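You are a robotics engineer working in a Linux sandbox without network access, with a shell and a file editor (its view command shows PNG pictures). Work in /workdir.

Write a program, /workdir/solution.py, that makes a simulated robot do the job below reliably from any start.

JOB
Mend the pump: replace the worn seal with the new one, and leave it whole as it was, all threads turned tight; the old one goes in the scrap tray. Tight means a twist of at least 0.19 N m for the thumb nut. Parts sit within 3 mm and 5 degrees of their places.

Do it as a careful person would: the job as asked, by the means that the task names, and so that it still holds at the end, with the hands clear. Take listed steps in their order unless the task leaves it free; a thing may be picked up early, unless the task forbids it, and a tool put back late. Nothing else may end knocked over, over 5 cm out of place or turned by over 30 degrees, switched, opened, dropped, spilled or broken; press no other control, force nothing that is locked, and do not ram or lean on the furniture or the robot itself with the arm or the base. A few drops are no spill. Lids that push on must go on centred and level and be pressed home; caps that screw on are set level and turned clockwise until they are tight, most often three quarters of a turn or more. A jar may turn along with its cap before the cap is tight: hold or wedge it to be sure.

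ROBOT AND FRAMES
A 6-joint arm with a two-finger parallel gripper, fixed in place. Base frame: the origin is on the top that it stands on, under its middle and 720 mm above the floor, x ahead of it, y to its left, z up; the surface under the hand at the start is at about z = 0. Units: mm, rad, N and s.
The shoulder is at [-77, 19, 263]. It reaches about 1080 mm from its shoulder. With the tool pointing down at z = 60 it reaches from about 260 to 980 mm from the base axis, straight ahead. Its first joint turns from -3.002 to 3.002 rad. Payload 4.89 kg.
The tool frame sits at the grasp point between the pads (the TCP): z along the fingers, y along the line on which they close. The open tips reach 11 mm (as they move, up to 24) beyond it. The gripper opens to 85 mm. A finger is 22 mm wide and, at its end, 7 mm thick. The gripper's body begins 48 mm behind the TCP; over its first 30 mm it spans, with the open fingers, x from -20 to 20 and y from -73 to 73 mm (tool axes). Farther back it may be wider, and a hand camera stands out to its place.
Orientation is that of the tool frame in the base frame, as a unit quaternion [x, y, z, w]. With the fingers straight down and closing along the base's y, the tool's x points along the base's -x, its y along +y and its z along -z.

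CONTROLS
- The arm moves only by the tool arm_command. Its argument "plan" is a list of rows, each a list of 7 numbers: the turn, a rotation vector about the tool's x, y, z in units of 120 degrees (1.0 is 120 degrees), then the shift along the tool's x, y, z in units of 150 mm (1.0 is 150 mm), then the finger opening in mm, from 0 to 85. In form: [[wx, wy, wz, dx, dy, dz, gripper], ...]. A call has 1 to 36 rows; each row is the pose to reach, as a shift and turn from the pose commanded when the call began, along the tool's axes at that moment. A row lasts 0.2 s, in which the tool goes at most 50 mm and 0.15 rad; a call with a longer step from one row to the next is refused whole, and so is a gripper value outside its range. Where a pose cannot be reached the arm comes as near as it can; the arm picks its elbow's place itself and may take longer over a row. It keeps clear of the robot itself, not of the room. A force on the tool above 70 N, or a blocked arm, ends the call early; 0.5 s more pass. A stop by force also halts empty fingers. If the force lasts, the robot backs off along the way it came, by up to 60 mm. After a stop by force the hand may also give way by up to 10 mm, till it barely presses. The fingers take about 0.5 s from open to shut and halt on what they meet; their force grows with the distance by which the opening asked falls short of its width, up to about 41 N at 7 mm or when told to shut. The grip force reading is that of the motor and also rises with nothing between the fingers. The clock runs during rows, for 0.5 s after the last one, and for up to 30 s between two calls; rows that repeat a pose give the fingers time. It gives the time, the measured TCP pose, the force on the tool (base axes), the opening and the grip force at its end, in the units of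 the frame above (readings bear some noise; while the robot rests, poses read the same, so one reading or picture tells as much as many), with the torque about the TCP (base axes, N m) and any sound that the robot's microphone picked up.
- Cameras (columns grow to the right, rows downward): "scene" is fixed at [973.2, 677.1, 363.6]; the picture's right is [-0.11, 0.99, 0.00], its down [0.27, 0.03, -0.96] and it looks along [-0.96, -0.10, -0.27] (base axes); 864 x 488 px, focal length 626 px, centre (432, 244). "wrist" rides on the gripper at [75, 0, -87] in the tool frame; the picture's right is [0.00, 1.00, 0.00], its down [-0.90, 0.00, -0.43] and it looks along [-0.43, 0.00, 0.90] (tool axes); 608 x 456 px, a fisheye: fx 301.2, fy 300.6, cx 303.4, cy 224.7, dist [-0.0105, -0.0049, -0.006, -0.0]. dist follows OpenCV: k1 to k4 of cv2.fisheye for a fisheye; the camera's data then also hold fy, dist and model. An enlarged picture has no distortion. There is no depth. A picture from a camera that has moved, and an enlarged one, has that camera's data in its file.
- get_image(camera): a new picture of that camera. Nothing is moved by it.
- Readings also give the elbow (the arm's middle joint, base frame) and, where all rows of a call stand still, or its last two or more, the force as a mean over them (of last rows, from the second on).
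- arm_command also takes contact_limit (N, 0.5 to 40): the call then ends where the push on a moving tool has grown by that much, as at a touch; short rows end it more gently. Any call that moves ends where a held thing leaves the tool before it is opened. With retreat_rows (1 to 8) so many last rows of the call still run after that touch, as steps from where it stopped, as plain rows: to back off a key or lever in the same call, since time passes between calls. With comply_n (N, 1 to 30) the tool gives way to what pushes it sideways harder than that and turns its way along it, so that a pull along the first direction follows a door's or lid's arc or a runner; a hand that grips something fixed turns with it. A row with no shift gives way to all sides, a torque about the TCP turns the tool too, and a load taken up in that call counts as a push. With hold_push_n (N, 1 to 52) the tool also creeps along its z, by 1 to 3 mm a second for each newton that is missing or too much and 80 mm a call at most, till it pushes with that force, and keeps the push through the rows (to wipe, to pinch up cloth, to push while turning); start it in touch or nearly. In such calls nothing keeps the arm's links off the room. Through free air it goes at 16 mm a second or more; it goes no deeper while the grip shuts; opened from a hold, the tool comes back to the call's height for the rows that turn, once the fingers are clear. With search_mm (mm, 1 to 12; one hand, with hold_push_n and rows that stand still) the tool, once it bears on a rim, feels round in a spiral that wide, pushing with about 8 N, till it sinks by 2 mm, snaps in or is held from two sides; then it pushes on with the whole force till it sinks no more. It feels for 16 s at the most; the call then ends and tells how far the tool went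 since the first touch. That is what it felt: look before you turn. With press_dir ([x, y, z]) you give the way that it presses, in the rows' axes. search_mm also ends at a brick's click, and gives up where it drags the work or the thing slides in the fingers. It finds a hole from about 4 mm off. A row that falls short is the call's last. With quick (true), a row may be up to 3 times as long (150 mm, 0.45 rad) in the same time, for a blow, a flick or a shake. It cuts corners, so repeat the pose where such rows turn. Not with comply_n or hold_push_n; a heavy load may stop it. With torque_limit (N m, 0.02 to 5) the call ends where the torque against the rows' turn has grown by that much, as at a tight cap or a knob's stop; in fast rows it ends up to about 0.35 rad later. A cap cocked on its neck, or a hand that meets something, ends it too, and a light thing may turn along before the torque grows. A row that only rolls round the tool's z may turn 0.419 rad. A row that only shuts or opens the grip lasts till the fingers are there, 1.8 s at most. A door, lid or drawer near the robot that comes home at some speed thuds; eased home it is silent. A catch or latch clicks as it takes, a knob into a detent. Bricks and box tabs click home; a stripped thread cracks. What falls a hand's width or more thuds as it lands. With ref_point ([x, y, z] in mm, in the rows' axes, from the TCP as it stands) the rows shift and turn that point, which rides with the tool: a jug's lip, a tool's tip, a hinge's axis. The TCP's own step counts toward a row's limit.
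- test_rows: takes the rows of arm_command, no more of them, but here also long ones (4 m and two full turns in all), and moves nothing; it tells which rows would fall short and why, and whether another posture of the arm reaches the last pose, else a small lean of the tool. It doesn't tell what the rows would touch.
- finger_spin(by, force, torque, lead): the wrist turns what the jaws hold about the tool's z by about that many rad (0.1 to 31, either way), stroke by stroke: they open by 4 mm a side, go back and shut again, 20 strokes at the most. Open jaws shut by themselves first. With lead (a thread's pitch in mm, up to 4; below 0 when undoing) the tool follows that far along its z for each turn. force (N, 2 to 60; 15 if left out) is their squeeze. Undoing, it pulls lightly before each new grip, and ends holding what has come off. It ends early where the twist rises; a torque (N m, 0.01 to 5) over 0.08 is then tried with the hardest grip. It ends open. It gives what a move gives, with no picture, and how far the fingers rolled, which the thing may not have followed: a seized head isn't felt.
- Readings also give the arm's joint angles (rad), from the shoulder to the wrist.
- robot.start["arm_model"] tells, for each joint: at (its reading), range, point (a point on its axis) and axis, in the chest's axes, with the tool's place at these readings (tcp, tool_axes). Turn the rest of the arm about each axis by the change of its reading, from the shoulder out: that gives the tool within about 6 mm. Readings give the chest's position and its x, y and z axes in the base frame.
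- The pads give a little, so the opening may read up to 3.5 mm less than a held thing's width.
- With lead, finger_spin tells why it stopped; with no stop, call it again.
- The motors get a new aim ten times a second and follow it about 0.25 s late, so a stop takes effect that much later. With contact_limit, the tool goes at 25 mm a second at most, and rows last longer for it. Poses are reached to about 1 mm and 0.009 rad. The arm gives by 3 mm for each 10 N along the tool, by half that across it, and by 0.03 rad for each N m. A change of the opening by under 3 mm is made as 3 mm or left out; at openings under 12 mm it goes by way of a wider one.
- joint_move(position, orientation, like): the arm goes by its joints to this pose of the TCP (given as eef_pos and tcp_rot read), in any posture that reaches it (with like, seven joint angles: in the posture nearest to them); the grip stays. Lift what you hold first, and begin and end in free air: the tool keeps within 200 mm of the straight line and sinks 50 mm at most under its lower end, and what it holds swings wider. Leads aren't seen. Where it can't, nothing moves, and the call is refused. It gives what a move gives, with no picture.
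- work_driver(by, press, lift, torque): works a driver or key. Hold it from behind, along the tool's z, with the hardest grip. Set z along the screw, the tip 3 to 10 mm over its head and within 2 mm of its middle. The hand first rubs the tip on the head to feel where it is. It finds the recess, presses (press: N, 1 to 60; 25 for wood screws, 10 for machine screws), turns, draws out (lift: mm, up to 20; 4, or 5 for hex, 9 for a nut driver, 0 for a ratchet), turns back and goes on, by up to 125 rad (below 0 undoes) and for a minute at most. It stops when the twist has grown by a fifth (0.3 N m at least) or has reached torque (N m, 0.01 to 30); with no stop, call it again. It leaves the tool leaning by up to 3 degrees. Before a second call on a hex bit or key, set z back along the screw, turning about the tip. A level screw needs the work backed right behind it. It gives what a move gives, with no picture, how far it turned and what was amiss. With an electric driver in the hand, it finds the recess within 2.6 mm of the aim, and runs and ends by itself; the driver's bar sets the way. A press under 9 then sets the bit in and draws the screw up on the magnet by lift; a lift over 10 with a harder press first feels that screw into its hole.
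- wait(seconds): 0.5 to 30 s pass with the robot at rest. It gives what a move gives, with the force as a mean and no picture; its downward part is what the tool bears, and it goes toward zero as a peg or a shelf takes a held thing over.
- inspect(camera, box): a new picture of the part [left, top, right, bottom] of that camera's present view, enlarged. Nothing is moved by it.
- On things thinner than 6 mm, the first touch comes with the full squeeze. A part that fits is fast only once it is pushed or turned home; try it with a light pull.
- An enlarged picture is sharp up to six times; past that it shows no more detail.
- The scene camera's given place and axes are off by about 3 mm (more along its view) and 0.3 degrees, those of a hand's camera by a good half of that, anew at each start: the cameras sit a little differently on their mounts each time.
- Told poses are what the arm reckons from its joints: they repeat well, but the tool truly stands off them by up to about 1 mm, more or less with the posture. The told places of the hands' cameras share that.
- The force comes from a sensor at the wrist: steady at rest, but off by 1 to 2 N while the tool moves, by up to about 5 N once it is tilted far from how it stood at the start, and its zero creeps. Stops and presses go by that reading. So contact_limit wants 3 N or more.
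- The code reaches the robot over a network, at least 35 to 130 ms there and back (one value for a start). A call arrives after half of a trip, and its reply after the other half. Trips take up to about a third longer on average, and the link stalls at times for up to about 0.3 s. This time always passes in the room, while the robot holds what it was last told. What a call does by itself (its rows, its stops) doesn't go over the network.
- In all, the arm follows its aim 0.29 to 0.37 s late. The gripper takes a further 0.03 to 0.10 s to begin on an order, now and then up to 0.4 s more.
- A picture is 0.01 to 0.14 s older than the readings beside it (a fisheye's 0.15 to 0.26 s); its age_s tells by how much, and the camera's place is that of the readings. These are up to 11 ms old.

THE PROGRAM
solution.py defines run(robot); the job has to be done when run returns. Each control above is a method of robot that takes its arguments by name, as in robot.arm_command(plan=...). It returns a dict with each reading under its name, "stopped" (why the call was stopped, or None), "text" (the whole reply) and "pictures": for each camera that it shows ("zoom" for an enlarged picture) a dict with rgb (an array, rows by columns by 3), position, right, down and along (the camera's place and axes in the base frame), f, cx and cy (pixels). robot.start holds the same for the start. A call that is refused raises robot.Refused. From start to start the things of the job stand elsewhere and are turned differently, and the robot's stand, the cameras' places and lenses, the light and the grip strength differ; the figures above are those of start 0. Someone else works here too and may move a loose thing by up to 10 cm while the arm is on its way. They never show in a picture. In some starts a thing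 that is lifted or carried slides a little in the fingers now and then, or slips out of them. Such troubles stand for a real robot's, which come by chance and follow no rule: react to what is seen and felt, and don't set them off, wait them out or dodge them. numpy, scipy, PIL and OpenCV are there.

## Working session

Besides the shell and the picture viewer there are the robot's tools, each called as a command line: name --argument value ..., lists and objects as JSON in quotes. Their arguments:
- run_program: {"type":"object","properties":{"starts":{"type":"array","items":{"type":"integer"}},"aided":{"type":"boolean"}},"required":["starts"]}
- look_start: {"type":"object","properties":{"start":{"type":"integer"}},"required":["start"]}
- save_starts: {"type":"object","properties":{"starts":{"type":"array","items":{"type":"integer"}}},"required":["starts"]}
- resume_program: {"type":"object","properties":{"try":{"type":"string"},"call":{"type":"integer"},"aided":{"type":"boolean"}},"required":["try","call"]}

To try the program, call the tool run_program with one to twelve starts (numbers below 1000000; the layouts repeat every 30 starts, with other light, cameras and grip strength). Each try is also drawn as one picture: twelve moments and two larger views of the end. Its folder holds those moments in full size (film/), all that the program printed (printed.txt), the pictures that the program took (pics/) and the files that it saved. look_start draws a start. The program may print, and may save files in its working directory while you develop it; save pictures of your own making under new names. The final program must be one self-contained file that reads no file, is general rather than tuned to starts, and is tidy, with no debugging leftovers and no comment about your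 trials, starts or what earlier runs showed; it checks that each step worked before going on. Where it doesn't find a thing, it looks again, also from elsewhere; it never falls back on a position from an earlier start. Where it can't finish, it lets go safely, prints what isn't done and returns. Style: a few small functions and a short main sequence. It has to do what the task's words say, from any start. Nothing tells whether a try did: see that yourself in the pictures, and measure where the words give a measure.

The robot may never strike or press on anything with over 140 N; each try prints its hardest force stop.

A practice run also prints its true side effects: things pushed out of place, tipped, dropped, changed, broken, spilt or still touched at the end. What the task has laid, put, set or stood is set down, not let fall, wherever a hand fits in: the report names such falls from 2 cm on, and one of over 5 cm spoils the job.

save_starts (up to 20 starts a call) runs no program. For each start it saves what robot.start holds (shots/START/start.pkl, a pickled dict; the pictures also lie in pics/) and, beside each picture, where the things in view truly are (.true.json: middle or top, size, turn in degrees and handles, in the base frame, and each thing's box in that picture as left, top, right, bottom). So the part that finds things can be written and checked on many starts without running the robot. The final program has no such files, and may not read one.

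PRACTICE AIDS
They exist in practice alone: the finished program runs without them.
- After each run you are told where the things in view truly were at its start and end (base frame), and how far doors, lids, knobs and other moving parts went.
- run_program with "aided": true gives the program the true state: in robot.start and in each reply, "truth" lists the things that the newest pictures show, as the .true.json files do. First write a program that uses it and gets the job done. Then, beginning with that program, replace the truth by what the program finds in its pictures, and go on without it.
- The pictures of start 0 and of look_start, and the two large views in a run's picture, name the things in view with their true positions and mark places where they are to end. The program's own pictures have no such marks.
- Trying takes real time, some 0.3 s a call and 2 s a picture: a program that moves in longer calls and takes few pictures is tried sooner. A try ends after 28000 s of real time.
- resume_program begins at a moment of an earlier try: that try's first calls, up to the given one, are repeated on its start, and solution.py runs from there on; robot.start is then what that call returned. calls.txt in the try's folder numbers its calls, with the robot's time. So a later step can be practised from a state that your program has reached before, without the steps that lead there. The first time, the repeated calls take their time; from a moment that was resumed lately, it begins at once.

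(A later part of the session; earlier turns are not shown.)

```bash
cd /workdir && cat p2_motion.py && cat build.sh devtail.py devstart.py d1.py
```

```text
# ---------------------------------------------------------------- the arm

WRIST_END = 2.8         # the wrist rolls between this angle and its negative
HOVER, OUTLOOK = 125.0, 300.0    # the TCP's heights for carrying over the pump and for looking around


def down(p, yaw):
    """The tool pointing down with its camera toward yaw; it leans outward where that would be out of reach."""
    p = np.asarray(p, float)
    lean = np.arcsin(np.clip((apart(p, 0) + 0.2 * p[2] - 945) / 240, 0, 0.6))
    return Pose(p, turn(lean * np.cross(heading(azimuth(p)), Z)) * turn(yaw * Z) * turn(np.pi * X))


def hand_outline(opening):
    """Points on the fingers, the gripper and its camera, in the tool's frame."""
    pad, tip = opening / 2, np.interp(opening, [25, 35, 50, 76, 85], [24, 23, 21, 14.5, 11])
    sizes = [(11, pad + 7, tip), (11, pad + 10, tip - 20), (12, pad + 16, tip - 38), (20, min(pad + 32, 73), tip - 55),
             (20, 73, -50), (40, 73, -80)]
    return np.concatenate([outline(rectangle(x, y), z, step=5)[:, 0] for x, y, z in sizes]
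                          + [outline(rectangle(25, 25), -65, step=10)[:, 0] + 80 * X])


class Arm:
    """Moves, grips and pictures.  While it holds a part, each move checks that the part is still there."""

    def __init__(self, robot):
        self.robot, self.opening = robot, 85.0
        self.holding = self.held = None     # the kind of part in the fingers, and its pose in the tool's frame
        self.note(robot.start)
        self.lens = robot.start["pictures"]["wrist"]
        self.mount = self.pose.inv() * View(self.lens).camera

    def note(self, reply):
        self.pose = Pose(np.array(reply["eef_pos"], float), Rot.from_quat(reply["tcp_rot"]))
        self.wrist, self.width = reply["joint angles"][-1], reply["gripper_width"]
        self.twist = reply["ft_torque"][2]
        return reply

    def send(self, rows, **limits):
        """Run rows of (turn, shift).  Tells whether the call was stopped."""
        plan = [[float(v) for v in (*w / np.radians(120), *d / 150, self.opening)] for w, d in rows]
        stopped = self.note(self.robot.arm_command(plan=plan, **limits))["stopped"]
        if self.holding and self.width < 5:
            kind, self.holding = self.holding, None
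            raise Astray(f"the {kind.name} is not in the fingers")
        return bool(stopped)

    def move(self, goal, step=40, **limits):
        """Go straight to a pose, rolling the way that the wrist allows.  Tells whether it was stopped."""
        for _ in range(20):
            coming = self.wrist + wrap(azimuth(goal.p) - azimuth(self.pose.p))
            roll = wrap(coming + self.pose.yaw - goal.yaw) - coming
            lean = (self.pose.R.inv() * goal.R * turn(-roll * Z)).as_rotvec()
            roll = np.clip(coming + roll, -2.95, 2.95) - coming
            shift = self.pose.inv().at(goal.p)
            count = int(max(np.linalg.norm(shift) / step, (abs(roll) + np.linalg.norm(lean)) / 0.14)) + 1
            shares = np.minimum(np.arange(1, min(count + 1, 20) + 1) / count, 1)
            if self.send([((turn(s * lean) * turn(s * roll * Z)).as_rotvec(), s * shift) for s in shares], **limits):
                return True
            if shares[-1] == 1:
                break
        if np.linalg.norm(goal.p - self.pose.p) > 12:
            raise Trouble("a place is out of reach")
        return False

    def go(self, goal, exact=False):
        for _ in range(2 if exact else 1):
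            if self.move(goal):
                raise Trouble("the arm met something on its way")

    def rise(self, height):
        if self.pose.p[2] < height - 3:
            self.go(self.pose.raised(height - self.pose.p[2]))

    def hover(self, goal):
        """Go up and across, till the tool is above a pose."""
        self.rise(HOVER)
        self.go(goal.raised(max(HOVER - goal.p[2], 0)))

    def touch(self, goal, step=2):
        """Creep toward a pose.  Tells whether something stopped the tool."""
        return self.move(goal, step, contact_limit=5)

    def grip(self, opening, kind=None):
        self.opening, self.holding = opening, kind
        self.send([(0 * Z, 0 * Z)])

    def roll(self, angle, lead=0.0, step=0.4, about=0 * Z, **limits):
        """Roll about a line along the tool through this point of it, following a thread with that lead."""
        angles = np.linspace(0, angle, int(abs(angle) / step) + 2)[1:]
        return self.send([(a * Z, about - turn(a * Z).apply(about) + a / (2 * np.pi) * lead * Z) for a in angles], **limits)

    def look(self):
        reply = self.robot.get_image(camera="wrist")
        return View(reply["pictures"]["wrist"], self.pose * self.mount)

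    def zoom(self, point, radius):
        """An enlarged picture of what lies around a point."""
        self.note(self.robot.wait(seconds=0.5))
        whole = View(self.lens, self.pose * self.mount)
        size = whole.rgb.shape[1::-1]
        half = np.clip(radius * whole.pixels_per_mm(point), size[0] / 12, min(size) / 2)
        middle = np.clip(whole.project(point), half, size - half)
        reply = self.robot.inspect(camera="wrist", box=[int(v) for v in (*middle - half, *middle + half)])
        return View(reply["pictures"]["zoom"], self.pose * self.mount)
#!/bin/bash
cd /workdir; cat p1_vision.py p2_motion.py p3_job.py > final.py
if [ "$1" = final ]; then cp final.py solution.py; else cat final.py devtail.py $1 > solution.py; fi
python3 -c "import solution" && wc -l solution.py


# ---- dev tracing
np.set_printoptions(precision=1, suppress=True, linewidth=200)
_A = {}
def _f(x):
    if isinstance(x, Pose): return f'<{x.p} y{np.degrees(x.yaw):.1f} t{np.degrees(x.tilt):.1f}>'
    if isinstance(x, Kind): return x.name
    if isinstance(x, (np.ndarray, bool, int, str, type(None))): return str(x)
    if isinstance(x, (float, np.floating)): return f'{x:.2f}'
    if isinstance(x, (tuple, list)) and len(x) < 7: return '(' + ' '.join(map(_f, x)) + ')'
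    return ''
def _log(*a):
    with open('trace.txt', 'a') as f: print(_A.get('clock'), f'c{_A.get("n", 0)}', *a, file=f)
def _trace(owner, name, args=True, extra=None):
    fn = owner[name] if isinstance(owner, dict) else getattr(owner, name)
    def g(*a, **k):
        try: r = fn(*a, **k)
        except Trouble as e:
            _log(name, 'RAISED', e); raise
        _log(name, *([_f(x) for x in a] if args else []), '->', _f(r), extra(*a) if extra else ''); return r
    if isinstance(owner, dict): owner[name] = g
    else: setattr(owner, name, g)
_note = Arm.note
def _n(self, reply):
    _A['clock'] = reply['clock']; _A['arm'] = self; _A['n'] = _A.get('n', -1) + 1
    t = reply.get('text', '')
    if reply.get('stopped') or 'out of reach' in t or 'sound' in t or 'search' in t or 'felt' in t:
        _log('   !', ' | '.join(l[:150] for l in t.split('\n') if not l.startswith(('chest', 'elbow', 'joint', 'mean', 'clock', 'tcp_rot'))))
    return _note(self, reply)
Arm.note = _n
_G = globals()
_trace(_G, 'fit_model', False)
for _k in ('find_pump', 'bring', 'choose_grasp', 'set_down', 'unscrew', 'check_pump', 'grip_on'): _trace(_G, _k)
_trace(_G, 'calibrate', False, lambda a, p: f'mount {a.mount.p}')
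_trace(_G, 'look_in_hand', False, lambda a: f'lean {np.degrees(held_lean(a)):.1f} w {a.width}')
_trace(_G, 'seat', True, lambda b, p, *_: f'err {b.arm.pose.at(b.arm.held.p) - p}')
_trace(_G, 'final_twist', True, lambda a, *_: f'twist {a.twist}')
for _k in ('find', 'spot_tray', 'blobs'): _trace(Bench, _k)
import json
class Shim:
    """resumed runs: a start with pose and wrist picture"""
    def __init__(self, robot):
        self.r = robot; w = robot.wait(seconds=0.5); g = robot.get_image(camera='wrist')
        self.start = dict(w, pictures=g['pictures'])
    def __getattr__(self, k): return getattr(self.r, k)
def resumed(robot, p, yaw, mount, head_on):
    arm = Arm(Shim(robot)); arm.mount.p = np.array(mount, float); arm.opening = min(85, arm.width)
    global calibrate, find_pump
    calibrate = lambda a, b: level([*p, 0], np.radians(yaw)); find_pump = lambda a: None
    bench = Bench(arm); bench.head_on = head_on
    return arm, bench
def truth(robot, name=None):
    seen = robot.get_image(camera='scene')['truth'] + robot.get_image(camera='wrist')['truth']
    return sorted({(t['name'], tuple(t['centre']), t['tilt']) for t in seen if t['name'] in ((name,) if name else ('new seal', 'worn seal', 'thumb nut', 'pump head'))})
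def run(robot):
    arm, bench = resumed(robot, (162.6, 615.1), 44.9, (76.7, 1.1, -89.4), False)
    cam = View(robot.get_image(camera='scene')['pictures']['scene'])
    p = np.array([420, 600, 130.]); to = azimuth(cam.camera.p - p)
    for k, (yaw, g) in enumerate(((to - np.pi/2, 30), (to + np.pi, 30), (to + np.pi, 85))):
        arm.opening = g; arm.go(down(p, yaw), exact=True)
        uv = cam.project(p + 90*Z)
        r = robot.inspect(camera='scene', box=[int(uv[0]-170), int(max(0, uv[1]-170)), int(uv[0]+170), int(uv[1]+170)])
        v = View(r['pictures']['zoom'])
        a = np.arange(-160, 160, .5); b = np.arange(-260, 40, .5)
        cells = (X if k == 0 else Y)*a[None, :, None] + Z*b[:, None, None]
        im = (v.sample(v.rgb, arm.pose.at(cells))**.6*255).astype(np.uint8)[:, :, ::-1].copy()
        for t in range(-160, 160, 20): cv2.line(im, (2*(t+160), 0), (2*(t+160), 599), (0,255,255) if t else (0,0,255), 1); cv2.putText(im, str(t), (2*(t+160), 595), 0, .35, (0,0,255))
        for t in range(-260, 40, 20): cv2.line(im, (0, 2*(t+260)), (639, 2*(t+260)), (0,255,255) if t else (0,0,255), 1); cv2.putText(im, str(t), (0, 2*(t+260)), 0, .35, (0,0,255))
        cv2.imwrite(f'hand{k}.png', im)
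```

```bash
cd /workdir && cat p3_job.py
```

```text
# ---------------------------------------------------------------- finding things

# Blocks in the pump's frame, mirrored in x: middle x, half length, half width, top.
BASE_BLOCKS = [(0, 75, 50, 10), (0, 40, 23, BODY_TOP)]
HEAD_BLOCKS = [(0, 38, 18, HEAD_TOP)]
PIN_BLOCKS = [(0, 5, 5, PLUNGER_TOP), (STUD_X, 3, 3, STUD_TOP)]
FITTING_BLOCKS = [(0, 8, 27, 70), (STUD_X, 13, 13, HEAD_TOP + 15)]
# Where the camera goes to look around, in the pump's frame.
OUTLOOKS = [(0, -150), (0, 30), (-180, -60), (180, -60), (-150, -240), (150, -240)]


def search_views(arm):
    """The scene camera's picture, then the hand camera's from places round the base."""
    yield View(arm.robot.get_image(camera="scene")["pictures"]["scene"])
    start = azimuth(arm.pose.p)
    for swing in (0, -0.5, 0.5, 0):
        arm.go(down(450 * heading(start + swing) + (OUTLOOK + 50) * Z, start + swing + np.pi))
        yield arm.look()
        yield View(arm.robot.get_image(camera="scene")["pictures"]["scene"])


def find_pump(arm):
    """The pump's pose to a few mm, checked from above."""
    arm.rise(OUTLOOK + 30)
    for view in search_views(arm):
        guess = spot_pump(view)
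        if guess:
            arm.go(down(guess.p + (OUTLOOK + 30) * Z, azimuth(guess.p) + np.pi))
            guess = spot_pump(arm.look()) or guess
            poses = [level(guess.p, guess.yaw + flip + off) for flip in (0, np.pi) for off in np.arange(-0.2, 0.21, 0.04)]
            pose, share = fit_model(arm.zoom(guess.p + STUD_TOP * Z, 65), PUMP_EDGES, poses, 14, (4, 4, 5, 0, 0, 0.05))
            if share > 0.55:
                return level([*pose.p[:2], 0], pose.yaw)
    raise Trouble("the pump was not found")


def calibrate(arm, pump):
    """Look at the pump from two sides: that fixes both its pose and the camera's place on the hand."""
    for off in (0, 0.5, -0.5):
        views = []
        for side in (np.pi / 2, -np.pi / 2):
            arm.go(down(pump.p + (HOVER + 10) * Z, pump.yaw + side + off), exact=True)
            views.append(arm.zoom(pump.p + STUD_TOP * Z, 62))
        pose, matched, offset = fit_edges(views, PUMP_EDGES, pump, (3, 3, 0, 0, 0, 0.03),
                                          (4, 3, 3, 2, 1.5, 1, 0.6, 0.6, 0.35, 0.35), mount_error=2.0)
        if matched.mean() > 0.65:
            arm.mount = arm.mount * Pose(offset)
            return pose
    raise Trouble("the pump could not be measured")


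class Bench:
    """What stands where, as far as it has been seen."""

    def __init__(self, arm):
        self.arm = arm
        self.pump = calibrate(arm, find_pump(arm))
        self.front = self.pump.yaw - np.pi / 2
        self.studs = self.pump.at([-STUD_X * X, STUD_X * X])
        self.cells = self.pump.at(grid(np.arange(-420, 420, CELL), np.arange(-330, 170, CELL)))
        self.head_on = True
        self.overview = self.tray = None
        self.fitted, self.blocked = [], []

    def height(self, points, blocks, margin=0.0):
        x, y, _ = np.moveaxis(abs(self.pump.inv().at(points)), -1, 0)
        return np.max([top * (abs(x - middle) < long + margin) * (y < wide + margin)
                       for middle, long, wide, top in blocks], 0)

    def ground(self, points):
        return self.height(points, BASE_BLOCKS + HEAD_BLOCKS * self.head_on)

    def look_from(self, x, y):
        """Put the camera high over this place of the pump's frame, keeping the hand well before the leaflet."""
        self.arm.rise(HOVER)
        self.arm.opening = 85
        self.arm.go(down(self.pump.at([x, min(y + self.arm.mount.p[0], 110), OUTLOOK]), self.front))

    def views(self):
        for number, place in enumerate(OUTLOOKS):
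            self.look_from(*place)
            view = self.arm.look()
            if number == 0:
                self.overview = view
            yield view

    def blobs(self, view, kind):
        """The middles of the patches that have this part's colour and about its size."""
        cells = self.cells + (self.ground(self.cells) + kind.half)[..., None] * Z
        depth = view.patches(kind.colour, cells)
        least = 3 if kind is HEAD else 6
        peaks, count = ndimage.label((depth == ndimage.maximum_filter(depth, 11)) & (depth > least) & (depth < 20))
        return [cells[peaks == k + 1].mean(0) for k in range(count)]

    def measure(self, kind, point):
        """The pose of the part at about this point, or None if it is not there."""
        reach = 5 + kind.radius / 4
        view = self.arm.zoom(point, kind.radius + reach + 12)
        pose, share = fit_model(view, kind.edges, attitudes(kind, point), reach)
        return pose if share > 0.6 else None

    def find(self, kind, near=None):
        """The part's pose, seen alike from two places, which a drawing of it would not be."""
        for view in self.views():
            points = sorted(self.blobs(view, kind), key=lambda p: apart(p, self.pump.p if near is None else near))
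            if near is not None and (kind is HEAD or kind is WORN_SEAL):
                points.insert(0, near)
            for point in [p for p in points if all(apart(p, taken) > 15 for taken in self.fitted)][:6]:
                first = self.measure(kind, point)
                if first:
                    self.look_from(*self.pump.inv().at(first.p)[:2])
                    second = self.measure(kind, first.p)
                    if second and np.linalg.norm(second.p - first.p) < 10:
                        return second
        raise Trouble(f"the {kind.name} was not found")

    def spot_tray(self, view):
        """The middle of the scrap tray's floor, or None if it is not in view."""
        depth = view.patches("red", self.cells + 14 * Z)
        return self.cells[depth > 0.8 * depth.max()].mean(0) + 4 * Z if depth.max() > 28 else None

    def find_tray(self):
        for view in self.views():
            self.tray = self.spot_tray(view)
            if self.tray is not None:
                return self.tray
        raise Trouble("the scrap tray was not found")

    def free_spot(self, kind):
        """Bare bench in front of the pump, with room for the part and the fingers."""
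        room = ndimage.distance_transform_edt(self.overview.sample(self.overview.bare(), self.cells) > 0.5, CELL)
        x, y, _ = np.moveaxis(self.pump.inv().at(self.cells), -1, 0)
        cost = np.hypot(x, y + 130) + 10 * np.maximum(kind.opening / 2 + 32 - room, 0)
        cost[(y > -105) | (y < -230) | (abs(apart(self.cells, 0) - 630) > 260) | (room < kind.opening / 2 + 10)] = np.inf
        if np.isinf(cost.min()):
            raise Trouble(f"there is no room for the {kind.name}")
        return self.cells.reshape(-1, 3)[cost.argmin()]

    def crowding(self, tool, kind, part):
        """How awkward this pose of the hand is: near the pump, the leaflet behind it or the wrist's stop."""
        points = tool.at(hand_outline(kind.opening))
        pump = self.height(points, BASE_BLOCKS + PIN_BLOCKS + (HEAD_BLOCKS + FITTING_BLOCKS) * self.head_on, 3)
        leaflet = 2 * (self.pump.inv().at(points)[:, 1] - max(70, self.pump.inv().at(part)[1] + 13))
        again = sum(apart(tool.p, old.p) < 10 and abs(np.sin(tool.yaw - old.yaw)) < 0.5 for old in self.blocked)
        return (0.2 * np.clip(np.maximum(pump, leaflet) - points[:, 2], 0, 10).sum() + 20 * again
                + 20 * (np.cos(tool.yaw - azimuth(tool.p)) > 0.85) - np.cos(tool.yaw - self.front))


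# ---------------------------------------------------------------- handling parts

def grasps(kind, part, front):
    """Tool poses that would grip a part.  One that leans is met half way and gripped across its level diameter."""
    if kind is HEAD:
        return [down(part.p + kind.grip * Z, part.yaw + side) for side in (-np.pi / 2, np.pi / 2)]
    if np.sin(part.tilt) < 0.25:
        return [down(part.p + kind.grip * Z, front + yaw) for yaw in np.arange(12) * np.pi / 6]
    lean = min(part.tilt / 2, 0.5)
    return [down(part.p, azimuth(way * part.axis)) * Pose(0 * Z, turn(-way * lean * Y)) * Pose(-kind.grip * Z)
            for way in (1, -1)]


def choose_grasp(bench, kind, part):
    view = bench.arm.look()
    bare = view.bare()
    across = np.arange(kind.radius + 5, kind.opening / 2 + 10)
    pads = grid(np.arange(-12, 13), np.append(across, -across), kind.grip)
    return min(grasps(kind, part, bench.front), key=lambda tool:
               bench.crowding(tool, kind, part.p) + 30 * (1 - view.sample(bare, tool.at(pads)).mean()))


def grip_on(bench, kind, part):
    arm = bench.arm
    tool = choose_grasp(bench, kind, part)
    arm.opening = kind.opening
    arm.hover(tool)
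    arm.go(tool.raised(25), exact=True)
    if arm.touch(tool) and arm.pose.p[2] > tool.p[2] + 3:
        bench.blocked.append(tool)
        raise Astray(f"the fingers met something beside the {kind.name}")
    arm.grip(0, kind)


def lift(arm):
    """Draw the gripped part up off whatever pins it sits on."""
    if arm.move(arm.pose.raised(38), step=5, contact_limit=20):
        kind = arm.holding
        arm.grip(kind.opening)
        raise Astray(f"the {kind.name} is stuck")
    arm.rise(HOVER)


def look_in_hand(arm):
    """Measure how the part sits in the fingers now."""
    kind, was = arm.holding, arm.held
    view = arm.zoom(arm.pose.at(was.p), kind.radius + 18)
    view.camera = arm.mount
    poses = [Pose(was.p + deeper * Z, turn(swing * Y) * was.R) for deeper in (-4, 0, 4) for swing in np.arange(-4, 5) * 0.2]
    pose, share = fit_model(view, kind.edges, poses, 8, (3, 1, 4, 0.03, 0.15, 0.02))
    if share < 0.5:
        raise Astray(f"the {kind.name} cannot be made out in the fingers")
    arm.held = pose


def held_lean(arm):
    return np.arctan2(-arm.held.axis[0], -arm.held.axis[2])


def aim(arm, place, yaw):
    """The tool's pose that stands the held part upright at a place, the head with its front toward yaw."""
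    spin = azimuth(arm.held.R.apply(-Y)) if arm.holding is HEAD else 0.0
    grip = Pose(arm.held.p, turn(np.clip(held_lean(arm), -0.55, 0.55) * Y) * turn(spin * Z))
    return down(place, yaw) * grip.inv()


def release(arm):
    arm.grip(arm.holding.opening)
    arm.rise(HOVER)


def set_down(bench, floor):
    """Stand the held part on this point of the bench or the tray."""
    arm, kind = bench.arm, bench.arm.holding
    place = floor + kind.half * Z
    yaws = [bench.front] if kind is HEAD else bench.front + np.arange(12) * np.pi / 6
    tool = min((aim(arm, place, yaw) for yaw in yaws), key=lambda t: bench.crowding(t, kind, place))
    arm.hover(tool)
    arm.go(tool.raised(22))
    if not arm.touch(tool.raised(-12)):
        raise Trouble(f"nothing bears the {kind.name}")
    release(arm)


def park(bench):
    set_down(bench, bench.free_spot(bench.arm.holding))


def scrap(bench):
    """Lay the held part in the tray, checking from above that the tray still stands there."""
    arm = bench.arm
    for _ in range(3):
        arm.hover(down(bench.tray + HOVER * Z, bench.front))
        seen, expected = bench.spot_tray(arm.look()), bench.tray
        if seen is None:
            break
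        bench.tray = seen
        if apart(seen, expected) < 20:
            return set_down(bench, seen)
    raise Astray("the scrap tray has moved")


def seat(bench, place, yaw, pin_top):
    """Lower the held part over its pins until it bears at its place."""
    arm, kind = bench.arm, bench.arm.holding
    depth = pin_top - (place[2] - kind.half)

    def too_high():
        return arm.pose.at(arm.held.p)[2] - place[2] > min(depth / 2, 4)

    for _ in range(3):
        arm.hover(aim(arm, place, yaw))
        look_in_hand(arm)
        if abs(held_lean(arm)) > 0.15 or abs(arm.held.p[0]) > 5:
            raise Astray(f"the {kind.name} sits askew in the fingers")
        tool = aim(arm, place, yaw)
        arm.go(tool.raised(depth + 5), exact=True)
        arm.touch(tool.raised(-5))
        if too_high():
            arm.send([(0 * Z, 0 * Z)] * 3, hold_push_n=8, search_mm=2.5)
        if not too_high():
            return
        lift(arm)
    raise Astray(f"the {kind.name} does not go on")


# ---------------------------------------------------------------- threads

def regrip(arm, stud, height, wrist):
    """Let go of the nut at this height on its stud, roll the wrist back and grip it again."""
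    arm.grip(NUT.opening - 4)
    arm.roll(wrist - arm.wrist)
    arm.go(down(stud + (height + NUT.grip + 0.5) * Z, arm.pose.yaw))
    arm.grip(0, NUT)


def comes_off(arm):
    return not arm.touch(arm.pose.raised(8), step=1)


def unscrew(bench, stud, height):
    """Turn a nut up its stud, stroke by stroke, until a light pull lifts it."""
    arm = bench.arm
    arm.opening = NUT.opening
    arm.hover(down(stud + HOVER * Z, bench.front))
    arm.go(down(stud + HOVER * Z, bench.front))
    for _ in range(14):
        regrip(arm, stud, min(height, NUT_LOOSE), WRIST_END)
        arm.roll(-WRIST_END - arm.wrist, PITCH)
        height += PITCH * WRIST_END / np.pi
        if height > NUT_LOOSE - 0.5 and comes_off(arm):
            return
    raise Trouble("a thumb nut does not come undone")


def final_twist(arm, stud, height):
    """Twist a nut that has met the head in small steps.  Tells whether it is tight."""
    regrip(arm, stud, height, 0.0)
    most = 0.0
    for _ in range(16):
        arm.roll(0.04)
        most = max(most, arm.twist)
        if most > 0.31:
            break
    return most > 0.24


def screw_on(bench, stud):
    """Set the held nut on its stud, run it down and turn it tight."""
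    arm = bench.arm
    seat(bench, stud + NUT_LOOSE * Z, bench.front, STUD_TOP)
    height, about = NUT_LOOSE, arm.held.p
    for _ in range(12):
        start = arm.wrist
        met = arm.roll(WRIST_END - start, PITCH, 0.4 if height > NUT_TIGHT + 1.3 else 0.17, about, torque_limit=0.1)
        height, about = max(height - PITCH * (arm.wrist - start) / (2 * np.pi), NUT_TIGHT), 0 * Z
        if met and final_twist(arm, stud, height):
            return release(arm)
        regrip(arm, stud, height, -WRIST_END)
    if comes_off(arm):
        raise Astray("the thumb nut has not caught its thread")
    raise Trouble("a thumb nut does not turn tight")


# ---------------------------------------------------------------- the job

def take(bench, kind, part):
    """Pick a part up from where it was seen, unscrewing a nut that is on a stud."""
    arm = bench.arm
    stud = min(bench.studs, key=lambda s: apart(s, part.p))
    if kind is NUT and apart(stud, part.p) < 4:
        unscrew(bench, stud, max(NUT_TIGHT, part.p[2] - 2.5))
        arm.held = Pose((NUT.grip + 0.5) * Z, turn(np.pi * X))
    else:
        part = Pose(np.append(part.p[:2], max(part.p[2], bench.ground(part.p) + kind.half)), part.R)
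        grip_on(bench, kind, part)
        arm.held = arm.pose.inv() * part
    lift(arm)
    look_in_hand(arm)


def put_aside(bench):
    if bench.arm.holding:
        lift(bench.arm)
        park(bench)


def bring(bench, kind, near, deliver, arrived):
    """Take a part and deliver it, again if need be, until it is seen to have arrived.  Gives its place."""
    arm = bench.arm
    for _ in range(8):
        part = bench.find(kind, near)
        if arrived(part):
            return part.p
        try:
            take(bench, kind, part)
            deliver()
        except Astray as astray:
            print(f"Trying again: {astray}.")
            with suppress(Astray):
                put_aside(bench)
        near = np.append(arm.pose.p[:2], bench.ground(arm.pose.p) + kind.half)
    raise Trouble(f"the {kind.name} could not be brought to its place")


def take_off(bench, kind, place):
    return bring(bench, kind, place, lambda: park(bench), lambda part: part.p[2] < 35)


def sits_at(part, place):
    return np.linalg.norm(part.p - place) < 3 and part.tilt < 0.1


def put_on(bench, kind, near, place, yaw, pin_top):
    def deliver():
        seat(bench, place, yaw, pin_top)
        release(bench.arm)

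    bring(bench, kind, near, deliver,
          lambda part: sits_at(part, place) and (kind is not HEAD or abs(wrap(part.yaw - bench.pump.yaw)) < 0.08))


def scrap_worn_seal(bench, near):
    return bring(bench, WORN_SEAL, near, lambda: scrap(bench),
                 lambda part: apart(part.p, bench.find_tray()) < 50 and part.p[2] < 22)


def check_pump(bench):
    """Both nuts have to stand as low as they did at first, with the arrow between them pointing back."""
    arm, pump = bench.arm, bench.pump
    arm.hover(down(pump.p + (HOVER + 10) * Z, bench.front))
    pose, share = fit_model(arm.zoom(pump.p + STUD_TOP * Z, 62), PUMP_EDGES, [pump], 2, (2, 2, 2, 0, 0.02, 0.02))
    if share < 0.6 or np.linalg.norm(pose.p - pump.p) > 1.5:
        raise Trouble("the pump does not look as it did")


def mend(bench):
    """The steps of the job; each is named once it is done."""
    seal_seat = bench.pump.at((BODY_TOP + NEW_SEAL.half) * Z)
    head_seat = bench.pump.at((BODY_TOP + HEAD.half) * Z)
    nuts = [take_off(bench, NUT, stud + NUT_TIGHT * Z) for stud in bench.studs]
    yield
    bench.head_on = False
    head = take_off(bench, HEAD, head_seat)
    yield
    scrap_worn_seal(bench, seal_seat)
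    yield
    put_on(bench, NEW_SEAL, None, seal_seat, bench.front - np.pi / 2, PLUNGER_TOP)
    yield
    put_on(bench, HEAD, head, head_seat, bench.front, STUD_TOP)
    bench.head_on = True
    yield
    for stud, nut in zip(bench.studs, nuts):
        bring(bench, NUT, nut, lambda: screw_on(bench, stud), lambda part: sits_at(part, stud + NUT_TIGHT * Z))
        bench.fitted.append(stud)
    check_pump(bench)
    yield


def withdraw(arm, bench):
    """Set down what is still held, open the fingers and go up."""
    with suppress(Trouble, arm.robot.Refused):
        if bench:
            put_aside(bench)
    with suppress(Trouble, arm.robot.Refused):
        if arm.holding:
            arm.touch(arm.pose.raised(-arm.pose.p[2]), step=4)
            arm.grip(arm.holding.opening)
        arm.rise(HOVER)
        arm.go(down([*arm.pose.p[:2], OUTLOOK], arm.pose.yaw))


def run(robot):
    arm, bench = Arm(robot), None
    steps = ["nuts off", "head off", "worn seal in the scrap tray", "new seal on", "head on", "nuts on and tight"]
    try:
        bench = Bench(arm)
        for _ in mend(bench):
            steps.pop(0)
        print("The pump is mended.")
    except (Trouble, robot.Refused) as trouble:
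        print(f"Stopped: {trouble}.  Not done: {', '.join(steps)}.")
    withdraw(arm, bench)
```

```bash
cd /workdir && cat dev.py t1.py mont.py; ls runs; cat runs/014_start51/trace.txt | cut -c1-220 | head -150
```

```text
import json, glob, cv2, numpy as np
from scipy.spatial.transform import Rotation as Rot
def load(f):
    m = json.load(open(f[:-4] + '.json')); m['rgb'] = cv2.imread(f)[:, :, ::-1].copy()
    for k in ('position', 'right', 'down', 'along', 'dist'):
        if k in m: m[k] = np.array(m[k], float)
    return m
def tr(m, name, near=None):
    t = [x for x in m['truth'] if x['name'] == name]
    if near is not None: t.sort(key=lambda x: np.linalg.norm(np.array(x['centre'][:2]) - near[:2]))
    return t[0] if t else None
import pickle
def scene(s, cam='scene'):
    st = pickle.load(open(f'shots/{s}/start.pkl', 'rb')); m = dict(st['pictures'][cam])
    t = json.load(open(f'shots/{s}/pics/000_scene.true.json')); m['truth'] = t if isinstance(t, list) else t.get('things', t)
    return m
from dev import *
from p1_vision import *
import time, sys
np.set_printoptions(precision=2, suppress=True, linewidth=200)
st = {}
def tool(m): return Pose(np.array(m['tcp']), Rot.from_quat(m['quat']))
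for d in sorted(glob.glob('runs/012_start*')):
    s0 = pickle.load(open(f'shots/{d.split("start")[1]}/start.pkl', 'rb'))
    mount = Pose(np.array(s0['eef_pos']), Rot.from_quat(s0['tcp_rot'])).inv() * View(s0['pictures']['wrist']).camera
    ms = [load(d + '/d02_pump_back.png'), load(d + '/d03_pump_front.png')]
    t = tr(ms[0], 'pump head'); g = level([*t['centre'][:2], 0], np.radians(t['yaw']))
    vs = [View(m, tool(m)*mount) for m in ms]
    pump, q, off = fit_edges(vs, PUMP_EDGES, g, [3, 3, 0, 0, 0, .03], (3, 3, 2, 1.5, 1, .6, .6, .35, .35), 2)
    mount = mount * Pose(off)
    print(d, 'pump', pump.p - g.p, round(np.degrees(pump.yaw), 2), 'q %.2f' % q.mean(), 'mount', mount.p)
    for f in sorted(glob.glob(d + '/d*.png')):
        tag = f.split('/')[-1][4:-4]
        m = load(f); v = View(m, tool(m)*mount)
        kind = NUT if 'nut' in tag else HEAD if 'head' in tag else WORN_SEAL if 'worn' in tag else NEW_SEAL
        if tag.split('_')[-1] in ('off', 'carried', 'up', 'back') and not tag.startswith('pump'):
            v.camera = mount
            gs = [Pose((kind.grip + dz)*Z, turn(np.pi*X)*turn(np.pi/2*Z)) for dz in (-3, 0, 3)]
            p, q = fit_model(v, kind.edges, gs, 5, [3, 3, 4, .15, .15, .02])
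            st.setdefault('hand ' + kind.name, []).append([*p.p, *np.degrees(p.axis[:2]), q])
        elif tag.startswith('near') or tag.endswith('_on'):
            t = tr(m, kind.name, tool(m).p); c = np.array(t['centre'], float)
            if tag.endswith('_on'): c[:2] = pump.p[:2]
            c[2] = t['foot_top_z'][0] + kind.half
            p, q = fit_model(v, kind.edges, attitudes(kind, c + [2, -1.5, 0]), 6)
            st.setdefault(tag, []).append([*tool(m).R.inv().apply(p.p - c)[:2], p.p[2] - c[2], *np.degrees(tool(m).R.inv().apply(p.axis)[:2]), q])
            if tag.startswith('near') and kind is not HEAD:
                o = NUT if kind is NEW_SEAL else NEW_SEAL
                p, q = fit_model(v, o.edges, attitudes(o, c), 6); st.setdefault('cross ' + tag, []).append([0, 0, p.p[2] - c[2], np.degrees(p.tilt), 0, q])
for k, x in st.items():
    x = np.array(x); print(f'{k:22}', len(x), 'med', np.median(x, 0), 'sd', x.std(0), 'q', x[:, -1].min().round(2), x[:, -1].max().round(2))
import sys, cv2, numpy as np
out, cols, h = sys.argv[1], int(sys.argv[2]), int(sys.argv[3])
ims=[]
for f in sys.argv[4:]:
    a=cv2.imread(f); a=cv2.resize(a,(int(a.shape[1]*h/a.shape[0]),h),interpolation=cv2.INTER_AREA if h<a.shape[0] else cv2.INTER_CUBIC)
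    cv2.putText(a,(f.split('/')[1][4:]+' '+f.split('/')[-1][:-4]),(4,14),0,0.45,(0,255,255),1); ims.append(a)
w=max(a.shape[1] for a in ims)
ims=[np.pad(a,((0,0),(0,w-a.shape[1]),(0,0))) for a in ims]
while len(ims)%cols: ims.append(ims[0]*0)
cv2.imwrite(out,np.vstack([np.hstack(ims[k:k+cols]) for k in range(0,len(ims),cols)]))
003_start0
004_start0
005_start0
006_start0
007_start0
008_start0
009_start0
010_start0
011_start0
012_start1
012_start13
012_start19
012_start2
012_start28
012_start4
013_start30
013_start43
013_start51
014_start30
014_start43
014_start51
015_start30
5.8 c3 fit_model -> (<[302.9 758.   -0.2] y45.0 t0.0> 0.94) 
5.8 c3 find_pump  -> <[302.9 758.    0. ] y45.0 t0.0> 
20.9 c10 calibrate -> <[303.9 756.7  -0. ] y44.8 t0.0> mount [ 76.4  -0.6 -87.9]
22.9 c11 blobs   thumb nut -> ([245.  529.3   7.5] [321.7 775.7  81.5] [281.2 739.8  81.5] [254.4 755.5  17.5] [303.4 804.1  17.5]) 
24.1 c12 fit_model -> (<[284.8 735.4  84.7] y0.0 t1.7> 0.87) 
27.3 c14 fit_model -> (<[282.7 736.1  81.9] y0.1 t7.3> 0.97) 
27.3 c14 find  thumb nut [284.  737.   81.5] -> <[282.7 736.1  81.9] y0.1 t7.3> 
106.6 c52 unscrew  [284. 737.   0.] 81.50 -> None 
110.2 c54 fit_model -> (<[ 0.2 -0.2 19.9] y-0.0 t179.0> 0.93) 
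110.2 c54 look_in_hand -> None lean 0.9 w 24.8
118.5 c57    ! eef_pos: [394.9, 664.4, 28.0] | ft_force: [0.4, 0.7, 1.0] | ft_torque: [-0.07, 0.03, 0.02] | gripper_width: 24.8 | grip_force: 44.2 | stopped in row 14: the force on the tool changed by as much as was aske
121.1 c59 set_down  [395.4 664.4  -0. ] -> None 
123.0 c60 blobs   thumb nut -> ([394.7 665.1   7.5] [246.4 530.7   7.5] [320.9 776.4  81.5] [302.7 806.2  17.5]) 
124.2 c61 fit_model -> (<[392.9 665.    8.5] y0.6 t11.2> 1.00) 
126.7 c63 fit_model -> (<[392.7 663.7   8.3] y-0.1 t7.1> 1.00) 
126.7 c63 find  thumb nut [395.4 664.4   7.5] -> <[392.7 663.7   8.3] y-0.1 t7.1> 
126.7 c63 bring  thumb nut [284.  737.   81.5]   -> [392.7 663.7   8.3] 
128.1 c64 blobs   thumb nut -> ([394.  663.    7.5] [245.  529.3   7.5] [320.9 776.4  81.5] [302.7 803.4  17.5]) 
129.3 c65 fit_model -> (<[323.6 774.7  84.1] y0.0 t1.8> 0.94) 
132.5 c67 fit_model -> (<[322.6 776.8  82.3] y0.3 t7.9> 0.99) 
132.5 c67 find  thumb nut [323.8 776.4  81.5] -> <[322.6 776.8  82.3] y0.3 t7.9> 
211.0 c105 unscrew  [323.8 776.4  -0. ] 81.50 -> None 
214.6 c107 fit_model -> (<[-0.  -0.2 20. ] y-0.0 t178.8> 0.95) 
214.6 c107 look_in_hand -> None lean 1.2 w 24.8
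222.8 c110    ! eef_pos: [460.9, 655.2, 28.0] | ft_force: [-0.7, 0.2, 1.4] | ft_torque: [0.0, -0.05, 0.0] | gripper_width: 24.8 | grip_force: 43.9 | stopped in row 14: the force on the tool changed by as much as was aske
225.5 c112 set_down  [460.5 655.7  -0. ] -> None 
227.6 c113 blobs   thumb nut -> ([455.5 659.2   7.5] [392.6 664.4   7.5] [244.3 530.    7.5]) 
228.7 c114 fit_model -> (<[459.5 654.8   5.6] y-0.0 t1.9> 1.00) 
231.4 c116 fit_model -> (<[459.2 655.    7.8] y-0.2 t6.8> 1.00) 
231.4 c116 find  thumb nut [460.1 654.8   7.5] -> <[459.2 655.    7.8] y-0.2 t6.8> 
231.4 c116 bring  thumb nut [323.8 776.4  81.5]   -> [459.2 655.    7.8] 
233.1 c117 blobs   pump head -> ([306.  753.2  62. ] [295.9 763.8  62. ] [281.4 777.5  22. ]) 
234.2 c118 fit_model -> (<[303.5 756.2  62.8] y45.0 t0.3> 0.92) 
238.2 c120 fit_model -> (<[303.1 755.8  63.2] y45.0 t1.0> 0.92) 
238.2 c120 find  pump head [303.9 756.7  62. ] -> <[303.1 755.8  63.2] y45.0 t1.0> 
238.2 c120 choose_grasp  pump head <[303.1 755.8  63.2] y45.0 t1.0> -> <[303.1 755.8  71.2] y-45.0 t180.0> 
249.0 c125 grip_on  pump head <[303.1 755.8  63.2] y45.0 t1.0> -> None 
253.7 c128 fit_model -> (<[ 0.1 -0.2  9.5] y-89.9 t179.6> 0.80) 
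253.7 c128 look_in_hand -> None lean -0.3 w 75.8
260.8 c131    ! eef_pos: [396.1, 572.8, 21.8] | ft_force: [-0.5, -0.4, -1.7] | ft_torque: [0.04, 0.01, 0.02] | gripper_width: 75.8 | grip_force: 44.4 | stopped in row 14: the force on the tool changed by as much as was a
263.5 c133 set_down  [396.5 572.5  -0. ] -> None 
265.6 c134 blobs   pump head -> ([392.2 572.5  12. ] [310.2 748.9  62. ]) 
266.7 c135 fit_model -> (<[395.5 572.   13.5] y44.7 t0.4> 0.90) 
270.2 c137 fit_model -> (<[395.3 572.   13.2] y44.6 t0.7> 0.92) 
270.2 c137 find  pump head [395.8 573.   12. ] -> <[395.3 572.   13.2] y44.6 t0.7> 
270.2 c137 bring  pump head [303.9 756.7  62. ]   -> [395.3 572.   13.2] 
272.8 c138 blobs   worn seal -> () 
273.9 c139 fit_model -> (<[303.4 756.2  56.3] y0.0 t0.9> 0.78) 
277.9 c141 fit_model -> (<[302.7 756.4  57.7] y0.2 t7.0> 0.86) 
277.9 c141 find  worn seal [303.9 756.7  55.5] -> <[302.7 756.4  57.7] y0.2 t7.0> 
280.9 c142 spot_tray   -> [473.  899.9   4. ] 
280.9 c142 choose_grasp  worn seal <[302.7 756.4  57.7] y0.2 t7.0> -> <[302.7 756.4  77.7] y-105.2 t180.0> 
290.5 c147 grip_on  worn seal <[302.7 756.4  57.7] y0.2 t7.0> -> None 
295.1 c150 fit_model -> (<[-1.1 -0.1 22.5] y-104.9 t177.6> 0.90) 
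295.1 c150 look_in_hand -> None lean -0.9 w 21.8
298.5 c151 spot_tray   -> [471.8 900.8   4. ] 
304.4 c154    ! eef_pos: [469.4, 894.1, 33.1] | ft_force: [1.0, 0.9, 1.5] | ft_torque: [-0.11, 0.1, 0.02] | gripper_width: 21.8 | grip_force: 43.7 | stopped in row 13: the force on the tool changed by as much as was aske
307.0 c156 set_down  [471.8 900.8   4. ] -> None 
309.5 c157 blobs   worn seal -> ([470.  901.7   5.5]) 
310.6 c158 fit_model -> (<[470.1 898.4   8.7] y0.0 t0.5> 0.96) 
314.3 c160 fit_model -> (<[470.2 897.3  11.5] y0.0 t2.7> 0.88) 
314.3 c160 find  worn seal [469.6 893.4   5.5] -> <[470.2 897.3  11.5] y0.0 t2.7> 
317.0 c161 spot_tray   -> [469.2 896.4   4. ] 
317.0 c161 bring  worn seal [303.9 756.7  55.5]   -> [470.2 897.3  11.5] 
318.2 c162 blobs   new seal -> ([456.2 658.5   5.5] [394.7 663.7   5.5] [245.  529.3   5.5]) 
319.3 c163 fit_model -> (<[394.3 664.6  17.7] y1.5 t22.3> 0.18) 
320.7 c164 fit_model -> (<[458.6 659.4   8.3] y-2.6 t60.9> 0.19) 
322.1 c165 fit_model -> (<[244.9 529.8   6.7] y-3.5 t42.1> 0.83) 
325.7 c167 fit_model -> (<[247.1 530.8   7.6] y-3.4 t41.4> 0.95) 
325.7 c167 find  new seal None -> <[247.1 530.8   7.6] y-3.4 t41.4> 
325.7 c167 choose_grasp  new seal <[247.1 530.8   7.6] y-3.4 t41.4> -> <[245.4 523.9  26.3] y-104.1 t159.3> 
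336.3 c172 grip_on  new seal <[247.1 530.8   7.6] y-3.4 t41.4> -> None 
341.1 c175 fit_model -> (<[-1.6 -0.3 19.3] y-103.7 t161.9> 0.84) 
341.1 c175 look_in_hand -> None lean -18.0 w 21.8
345.1 c177 fit_model -> (<[-1.5 -0.2 19.3] y-103.7 t162.0> 0.84) 
345.1 c177 look_in_hand -> None lean -17.9 w 21.8
345.1 c177 seat RAISED the new seal sits askew in the fingers
356.4 c181    ! eef_pos: [420.2, 727.5, 26.2] | ft_force: [-0.2, -0.9, 0.5] | ft_torque: [0.16, -0.01, 0.01] | gripper_width: 21.8 | grip_force: 43.4 | stopped in row 14: the force on the tool changed by as much as was a
359.0 c183 set_down  [424.  723.7  -0. ] -> None 
360.9 c184 blobs   new seal -> ([456.9 660.6   5.5] [394.  664.9   5.5] [423.3 724.4   5.5]) 
362.1 c185 fit_model -> (<[423.4 724.1   6.3] y0.0 t0.3> 0.87) 
364.7 c187 fit_model -> (<[421.8 723.9  10. ] y0.4 t18.2> 0.83) 
364.7 c187 find  new seal [420.3 727.3   5.5] -> <[421.8 723.9  10. ] y0.4 t18.2> 
364.7 c187 choose_grasp  new seal <[421.8 723.9  10. ] y0.4 t18.2> -> <[424.9 723.4  29.8] y-8.4 t170.9> 
374.3 c192 grip_on RAISED the new seal is not in the fingers
377.9 c194 blobs   new seal -> ([456.2 659.9   5.5] [395.4 664.4   5.5]) 
379.1 c195 fit_model -> (<[395.2 664.6  15.6] y-7.7 t40.5> 0.20) 
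380.4 c196 fit_model -> (<[459.  655.4  14.5] y3.3 t42.5> 0.20) 
382.6 c197 blobs   new seal -> ([ 334.6 1006.9    5.5] [290.7 980.2   5.5]) 
383.8 c198 fit_model -> (<[290.3 977.2   9.8] y17.7 t60.3> 0.25) 
385.1 c199 fit_model -> (<[ 335.4 1008.    10.2] y19.0 t59.9> 0.27) 
387.6 c200 blobs   new seal -> ([486.  669.7   5.5] [463.3 655.6   5.5] [395.4 664.4   5.5] [ 341.8 1030.9    5.5]) 
388.7 c201 fit_model -> (<[390.6 656.5   9.5] y-0.0 t91.7> 0.08) 
390.1 c202 fit_model -> (<[461.  655.6   4.7] y-0.0 t178.5> 0.19) 
391.4 c203 fit_model -> (<[493.1 671.1   2.7] y0.0 t0.3> 0.62) 
395.3 c205 fit_model -> (<[490.6 670.8   6.6] y-0.0 t1.2> 0.97) 
395.3 c205 find  new seal [424.9 723.4   5.5] -> <[490.6 670.8   6.6] y-0.0 t1.2> 
395.3 c205 choose_grasp  new seal <[490.6 670.8   6.6] y-0.0 t1.2> -> <[490.6 670.8  26.6] y14.8 t180.0> 
405.2 c210 grip_on  new seal <[490.6 670.8   6.6] y-0.0 t1.2> -> None 
410.1 c213 fit_model -> (<[ 0.9 -0.2 22. ] y14.9 t179.8> 0.92) 
410.1 c213 look_in_hand -> None lean -0.2 w 21.5
416.0 c215 fit_model -> (<[ 0.8 -0.2 22.1] y14.9 t179.9> 0.81) 
416.0 c215 look_in_hand -> None lean 0.0 w 21.5
422.0 c218    ! eef_pos: [304.6, 757.6, 77.3] | ft_force: [-0.2, 0.5, 0.3] | ft_torque: [-0.01, -0.03, -0.01] | gripper_width: 21.5 | grip_force: 43.5 | stopped in row 15: the force on the tool changed by as much as was 
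422.0 c218 seat  [303.9 756.7  55.5] -2.36 66.00 -> None err [ 0.2  0.2 -0.3]
427.7 c221 blobs   new seal -> ([456.2 659.9   5.5] [395.4 664.4   5.5] [302.5 756.7  55.5]) 
428.8 c222 fit_model -> (<[303.2 756.   56.9] y0.0 t0.5> 0.78) 
432.8 c224 fit_model -> (<[303.  756.3  57.9] y-0.0 t1.5> 0.95) 
432.8 c224 find  new seal [304.6 757.6  55.5] -> <[303.  756.3  57.9] y-0.0 t1.5> 
432.8 c224 bring  new seal None   -> [303.  756.3  57.9] 
434.8 c225 blobs   pump head -> ([400.7 562.6  12. ] [392.7 572.5  12. ]) 
435.9 c226 fit_model -> (<[395.7 572.2  13. ] y44.7 t0.6> 0.91) 
439.3 c228 fit_model -> (<[395.9 571.9  12.7] y44.6 t0.5> 0.95) 
439.3 c228 find  pump head [395.3 572.   13.2] -> <[395.9 571.9  12.7] y44.6 t0.5> 
439.3 c228 choose_grasp  pump head <[395.9 571.9  12.7] y44.6 t0.5> -> <[395.9 571.9  20.7] y-45.4 t180.0> 
451.6 c233 grip_on  pump head <[395.9 571.9  12.7] y44.6 t0.5> -> None 
456.4 c236 fit_model -> (<[-0.3 -0.2  8.4] y-89.9 t179.7> 0.86) 
456.4 c236 look_in_hand -> None lean -0.3 w 75.8
459.9 c238 fit_model -> (<[-0.3 -0.2  8.5] y-90.0 t179.7> 0.86) 
459.9 c238 look_in_hand -> None lean -0.1 w 75.8
468.4 c242    ! eef_pos: [303.7, 756.5, 70.8] | ft_force: [-0.8, -0.6, -1.7] | ft_torque: [-0.09, -0.05, 0.0] | gripper_width: 75.8 | grip_force: 43.3 | stopped in row 4: the force on the tool changed by as much as was a
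468.4 c242 seat  [303.9 756.7  62. ] -0.79 84.00 -> None err [-0.2  0.2  0.3]
472.7 c245 blobs   pump head -> ([306.  753.2  62. ] [295.9 763.8  62. ] [282.8 778.   22. ]) 
473.8 c246 fit_model -> (<[303.3 756.4  62.5] y44.6 t0.3> 0.93) 
477.8 c248 fit_model -> (<[302.8 755.9  62.9] y44.4 t1.0> 0.91) 
477.8 c248 find  pump head [303.1 756.7  62. ] -> <[302.8 755.9  62.9] y44.4 t1.0> 
477.8 c248 bring  pump head [395.3 572.   13.2]   -> [302.8 755.9  62.9] 
480.5 c249 blobs   thumb nut -> ([457.6 658.5   7.5] [394.  663.    7.5]) 
481.6 c250 fit_model -> (<[392.5 664.    8.1] y0.3 t10.2> 1.00) 
484.0 c252 fit_model -> (<[393.  664.1   8.5] y0.1 t7.2> 1.00) 
484.0 c252 find  thumb nut [392.7 663.7   8.3] -> <[393.  664.1   8.5] y0.1 t7.2> 
484.0 c252 choose_grasp  thumb nut <[393.  664.1   8.5] y0.1 t7.2> -> <[393.  664.1  28. ] y-45.2 t180.0> 
493.3 c257 grip_on  thumb nut <[393.  664.1   8.5] y0.1 t7.2> -> None 
498.2 c260 fit_model -> (<[ 1.5 -0.1 19.8] y-44.9 t178.2> 0.95) 
498.2 c260 look_in_hand -> None lean 0.8 w 24.8
501.1 c262 fit_model -> (<[ 1.5 -0.2 19.9] y-44.9 t178.7> 0.95) 
501.1 c262 look_in_hand -> None lean 0.8 w 24.8
505.6 c265    ! eef_pos: [283.4, 737.5, 108.1] | ft_force: [0.1, 0.9, 0.4] | ft_torque: [-0.08, -0.06, 0.0] | gripper_width: 24.8 | grip_force: 44.5 | stopped in row 8: the force on the tool changed by as much as was ask
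505.6 c265 seat  [284.  737.   87.7] -0.79 84.00 -> None err [ 0.3 -0.1  0.4]
579.7 c296    ! eef_pos: [284.1, 737.1, 102.2] | ft_force: [0.8, 0.6, -0.8] | ft_torque: [-0.09, 0.05, -0.12] | gripper_width: 24.4 | grip_force: 43.8 | stopped in row 33: the torque grew by the amount asked; the command
591.5 c307 final_twist  [284. 737.   0.] 81.71 -> True twist 0.32
596.8 c310 blobs   thumb nut -> ([454.8 658.5   7.5] [281.2 739.8  81.5] [257.2 755.5  17.5]) 
597.9 c311 fit_model -> (<[285.  735.1  85.5] y0.0 t2.0> 0.84) 
601.1 c313 fit_model -> (<[282.8 736.9  82.4] y0.2 t7.2> 0.99) 
601.1 c313 find  thumb nut [284.2 737.2  81.5] -> <[282.8 736.9  82.4] y0.2 t7.2> 
682.6 c351 unscrew  [284. 737.   0.] 81.50 -> None 
686.1 c353 fit_model -> (<[-0.4 -0.2 19.5] y-0.0 t179.2> 0.93) 
686.1 c353 look_in_hand -> None lean 0.8 w 24.1
690.7 c355 fit_model -> (<[-0.3 -0.2 19.3] y-0.0 t179.2> 0.95) 
690.7 c355 look_in_hand -> None lean 0.7 w 24.1
```

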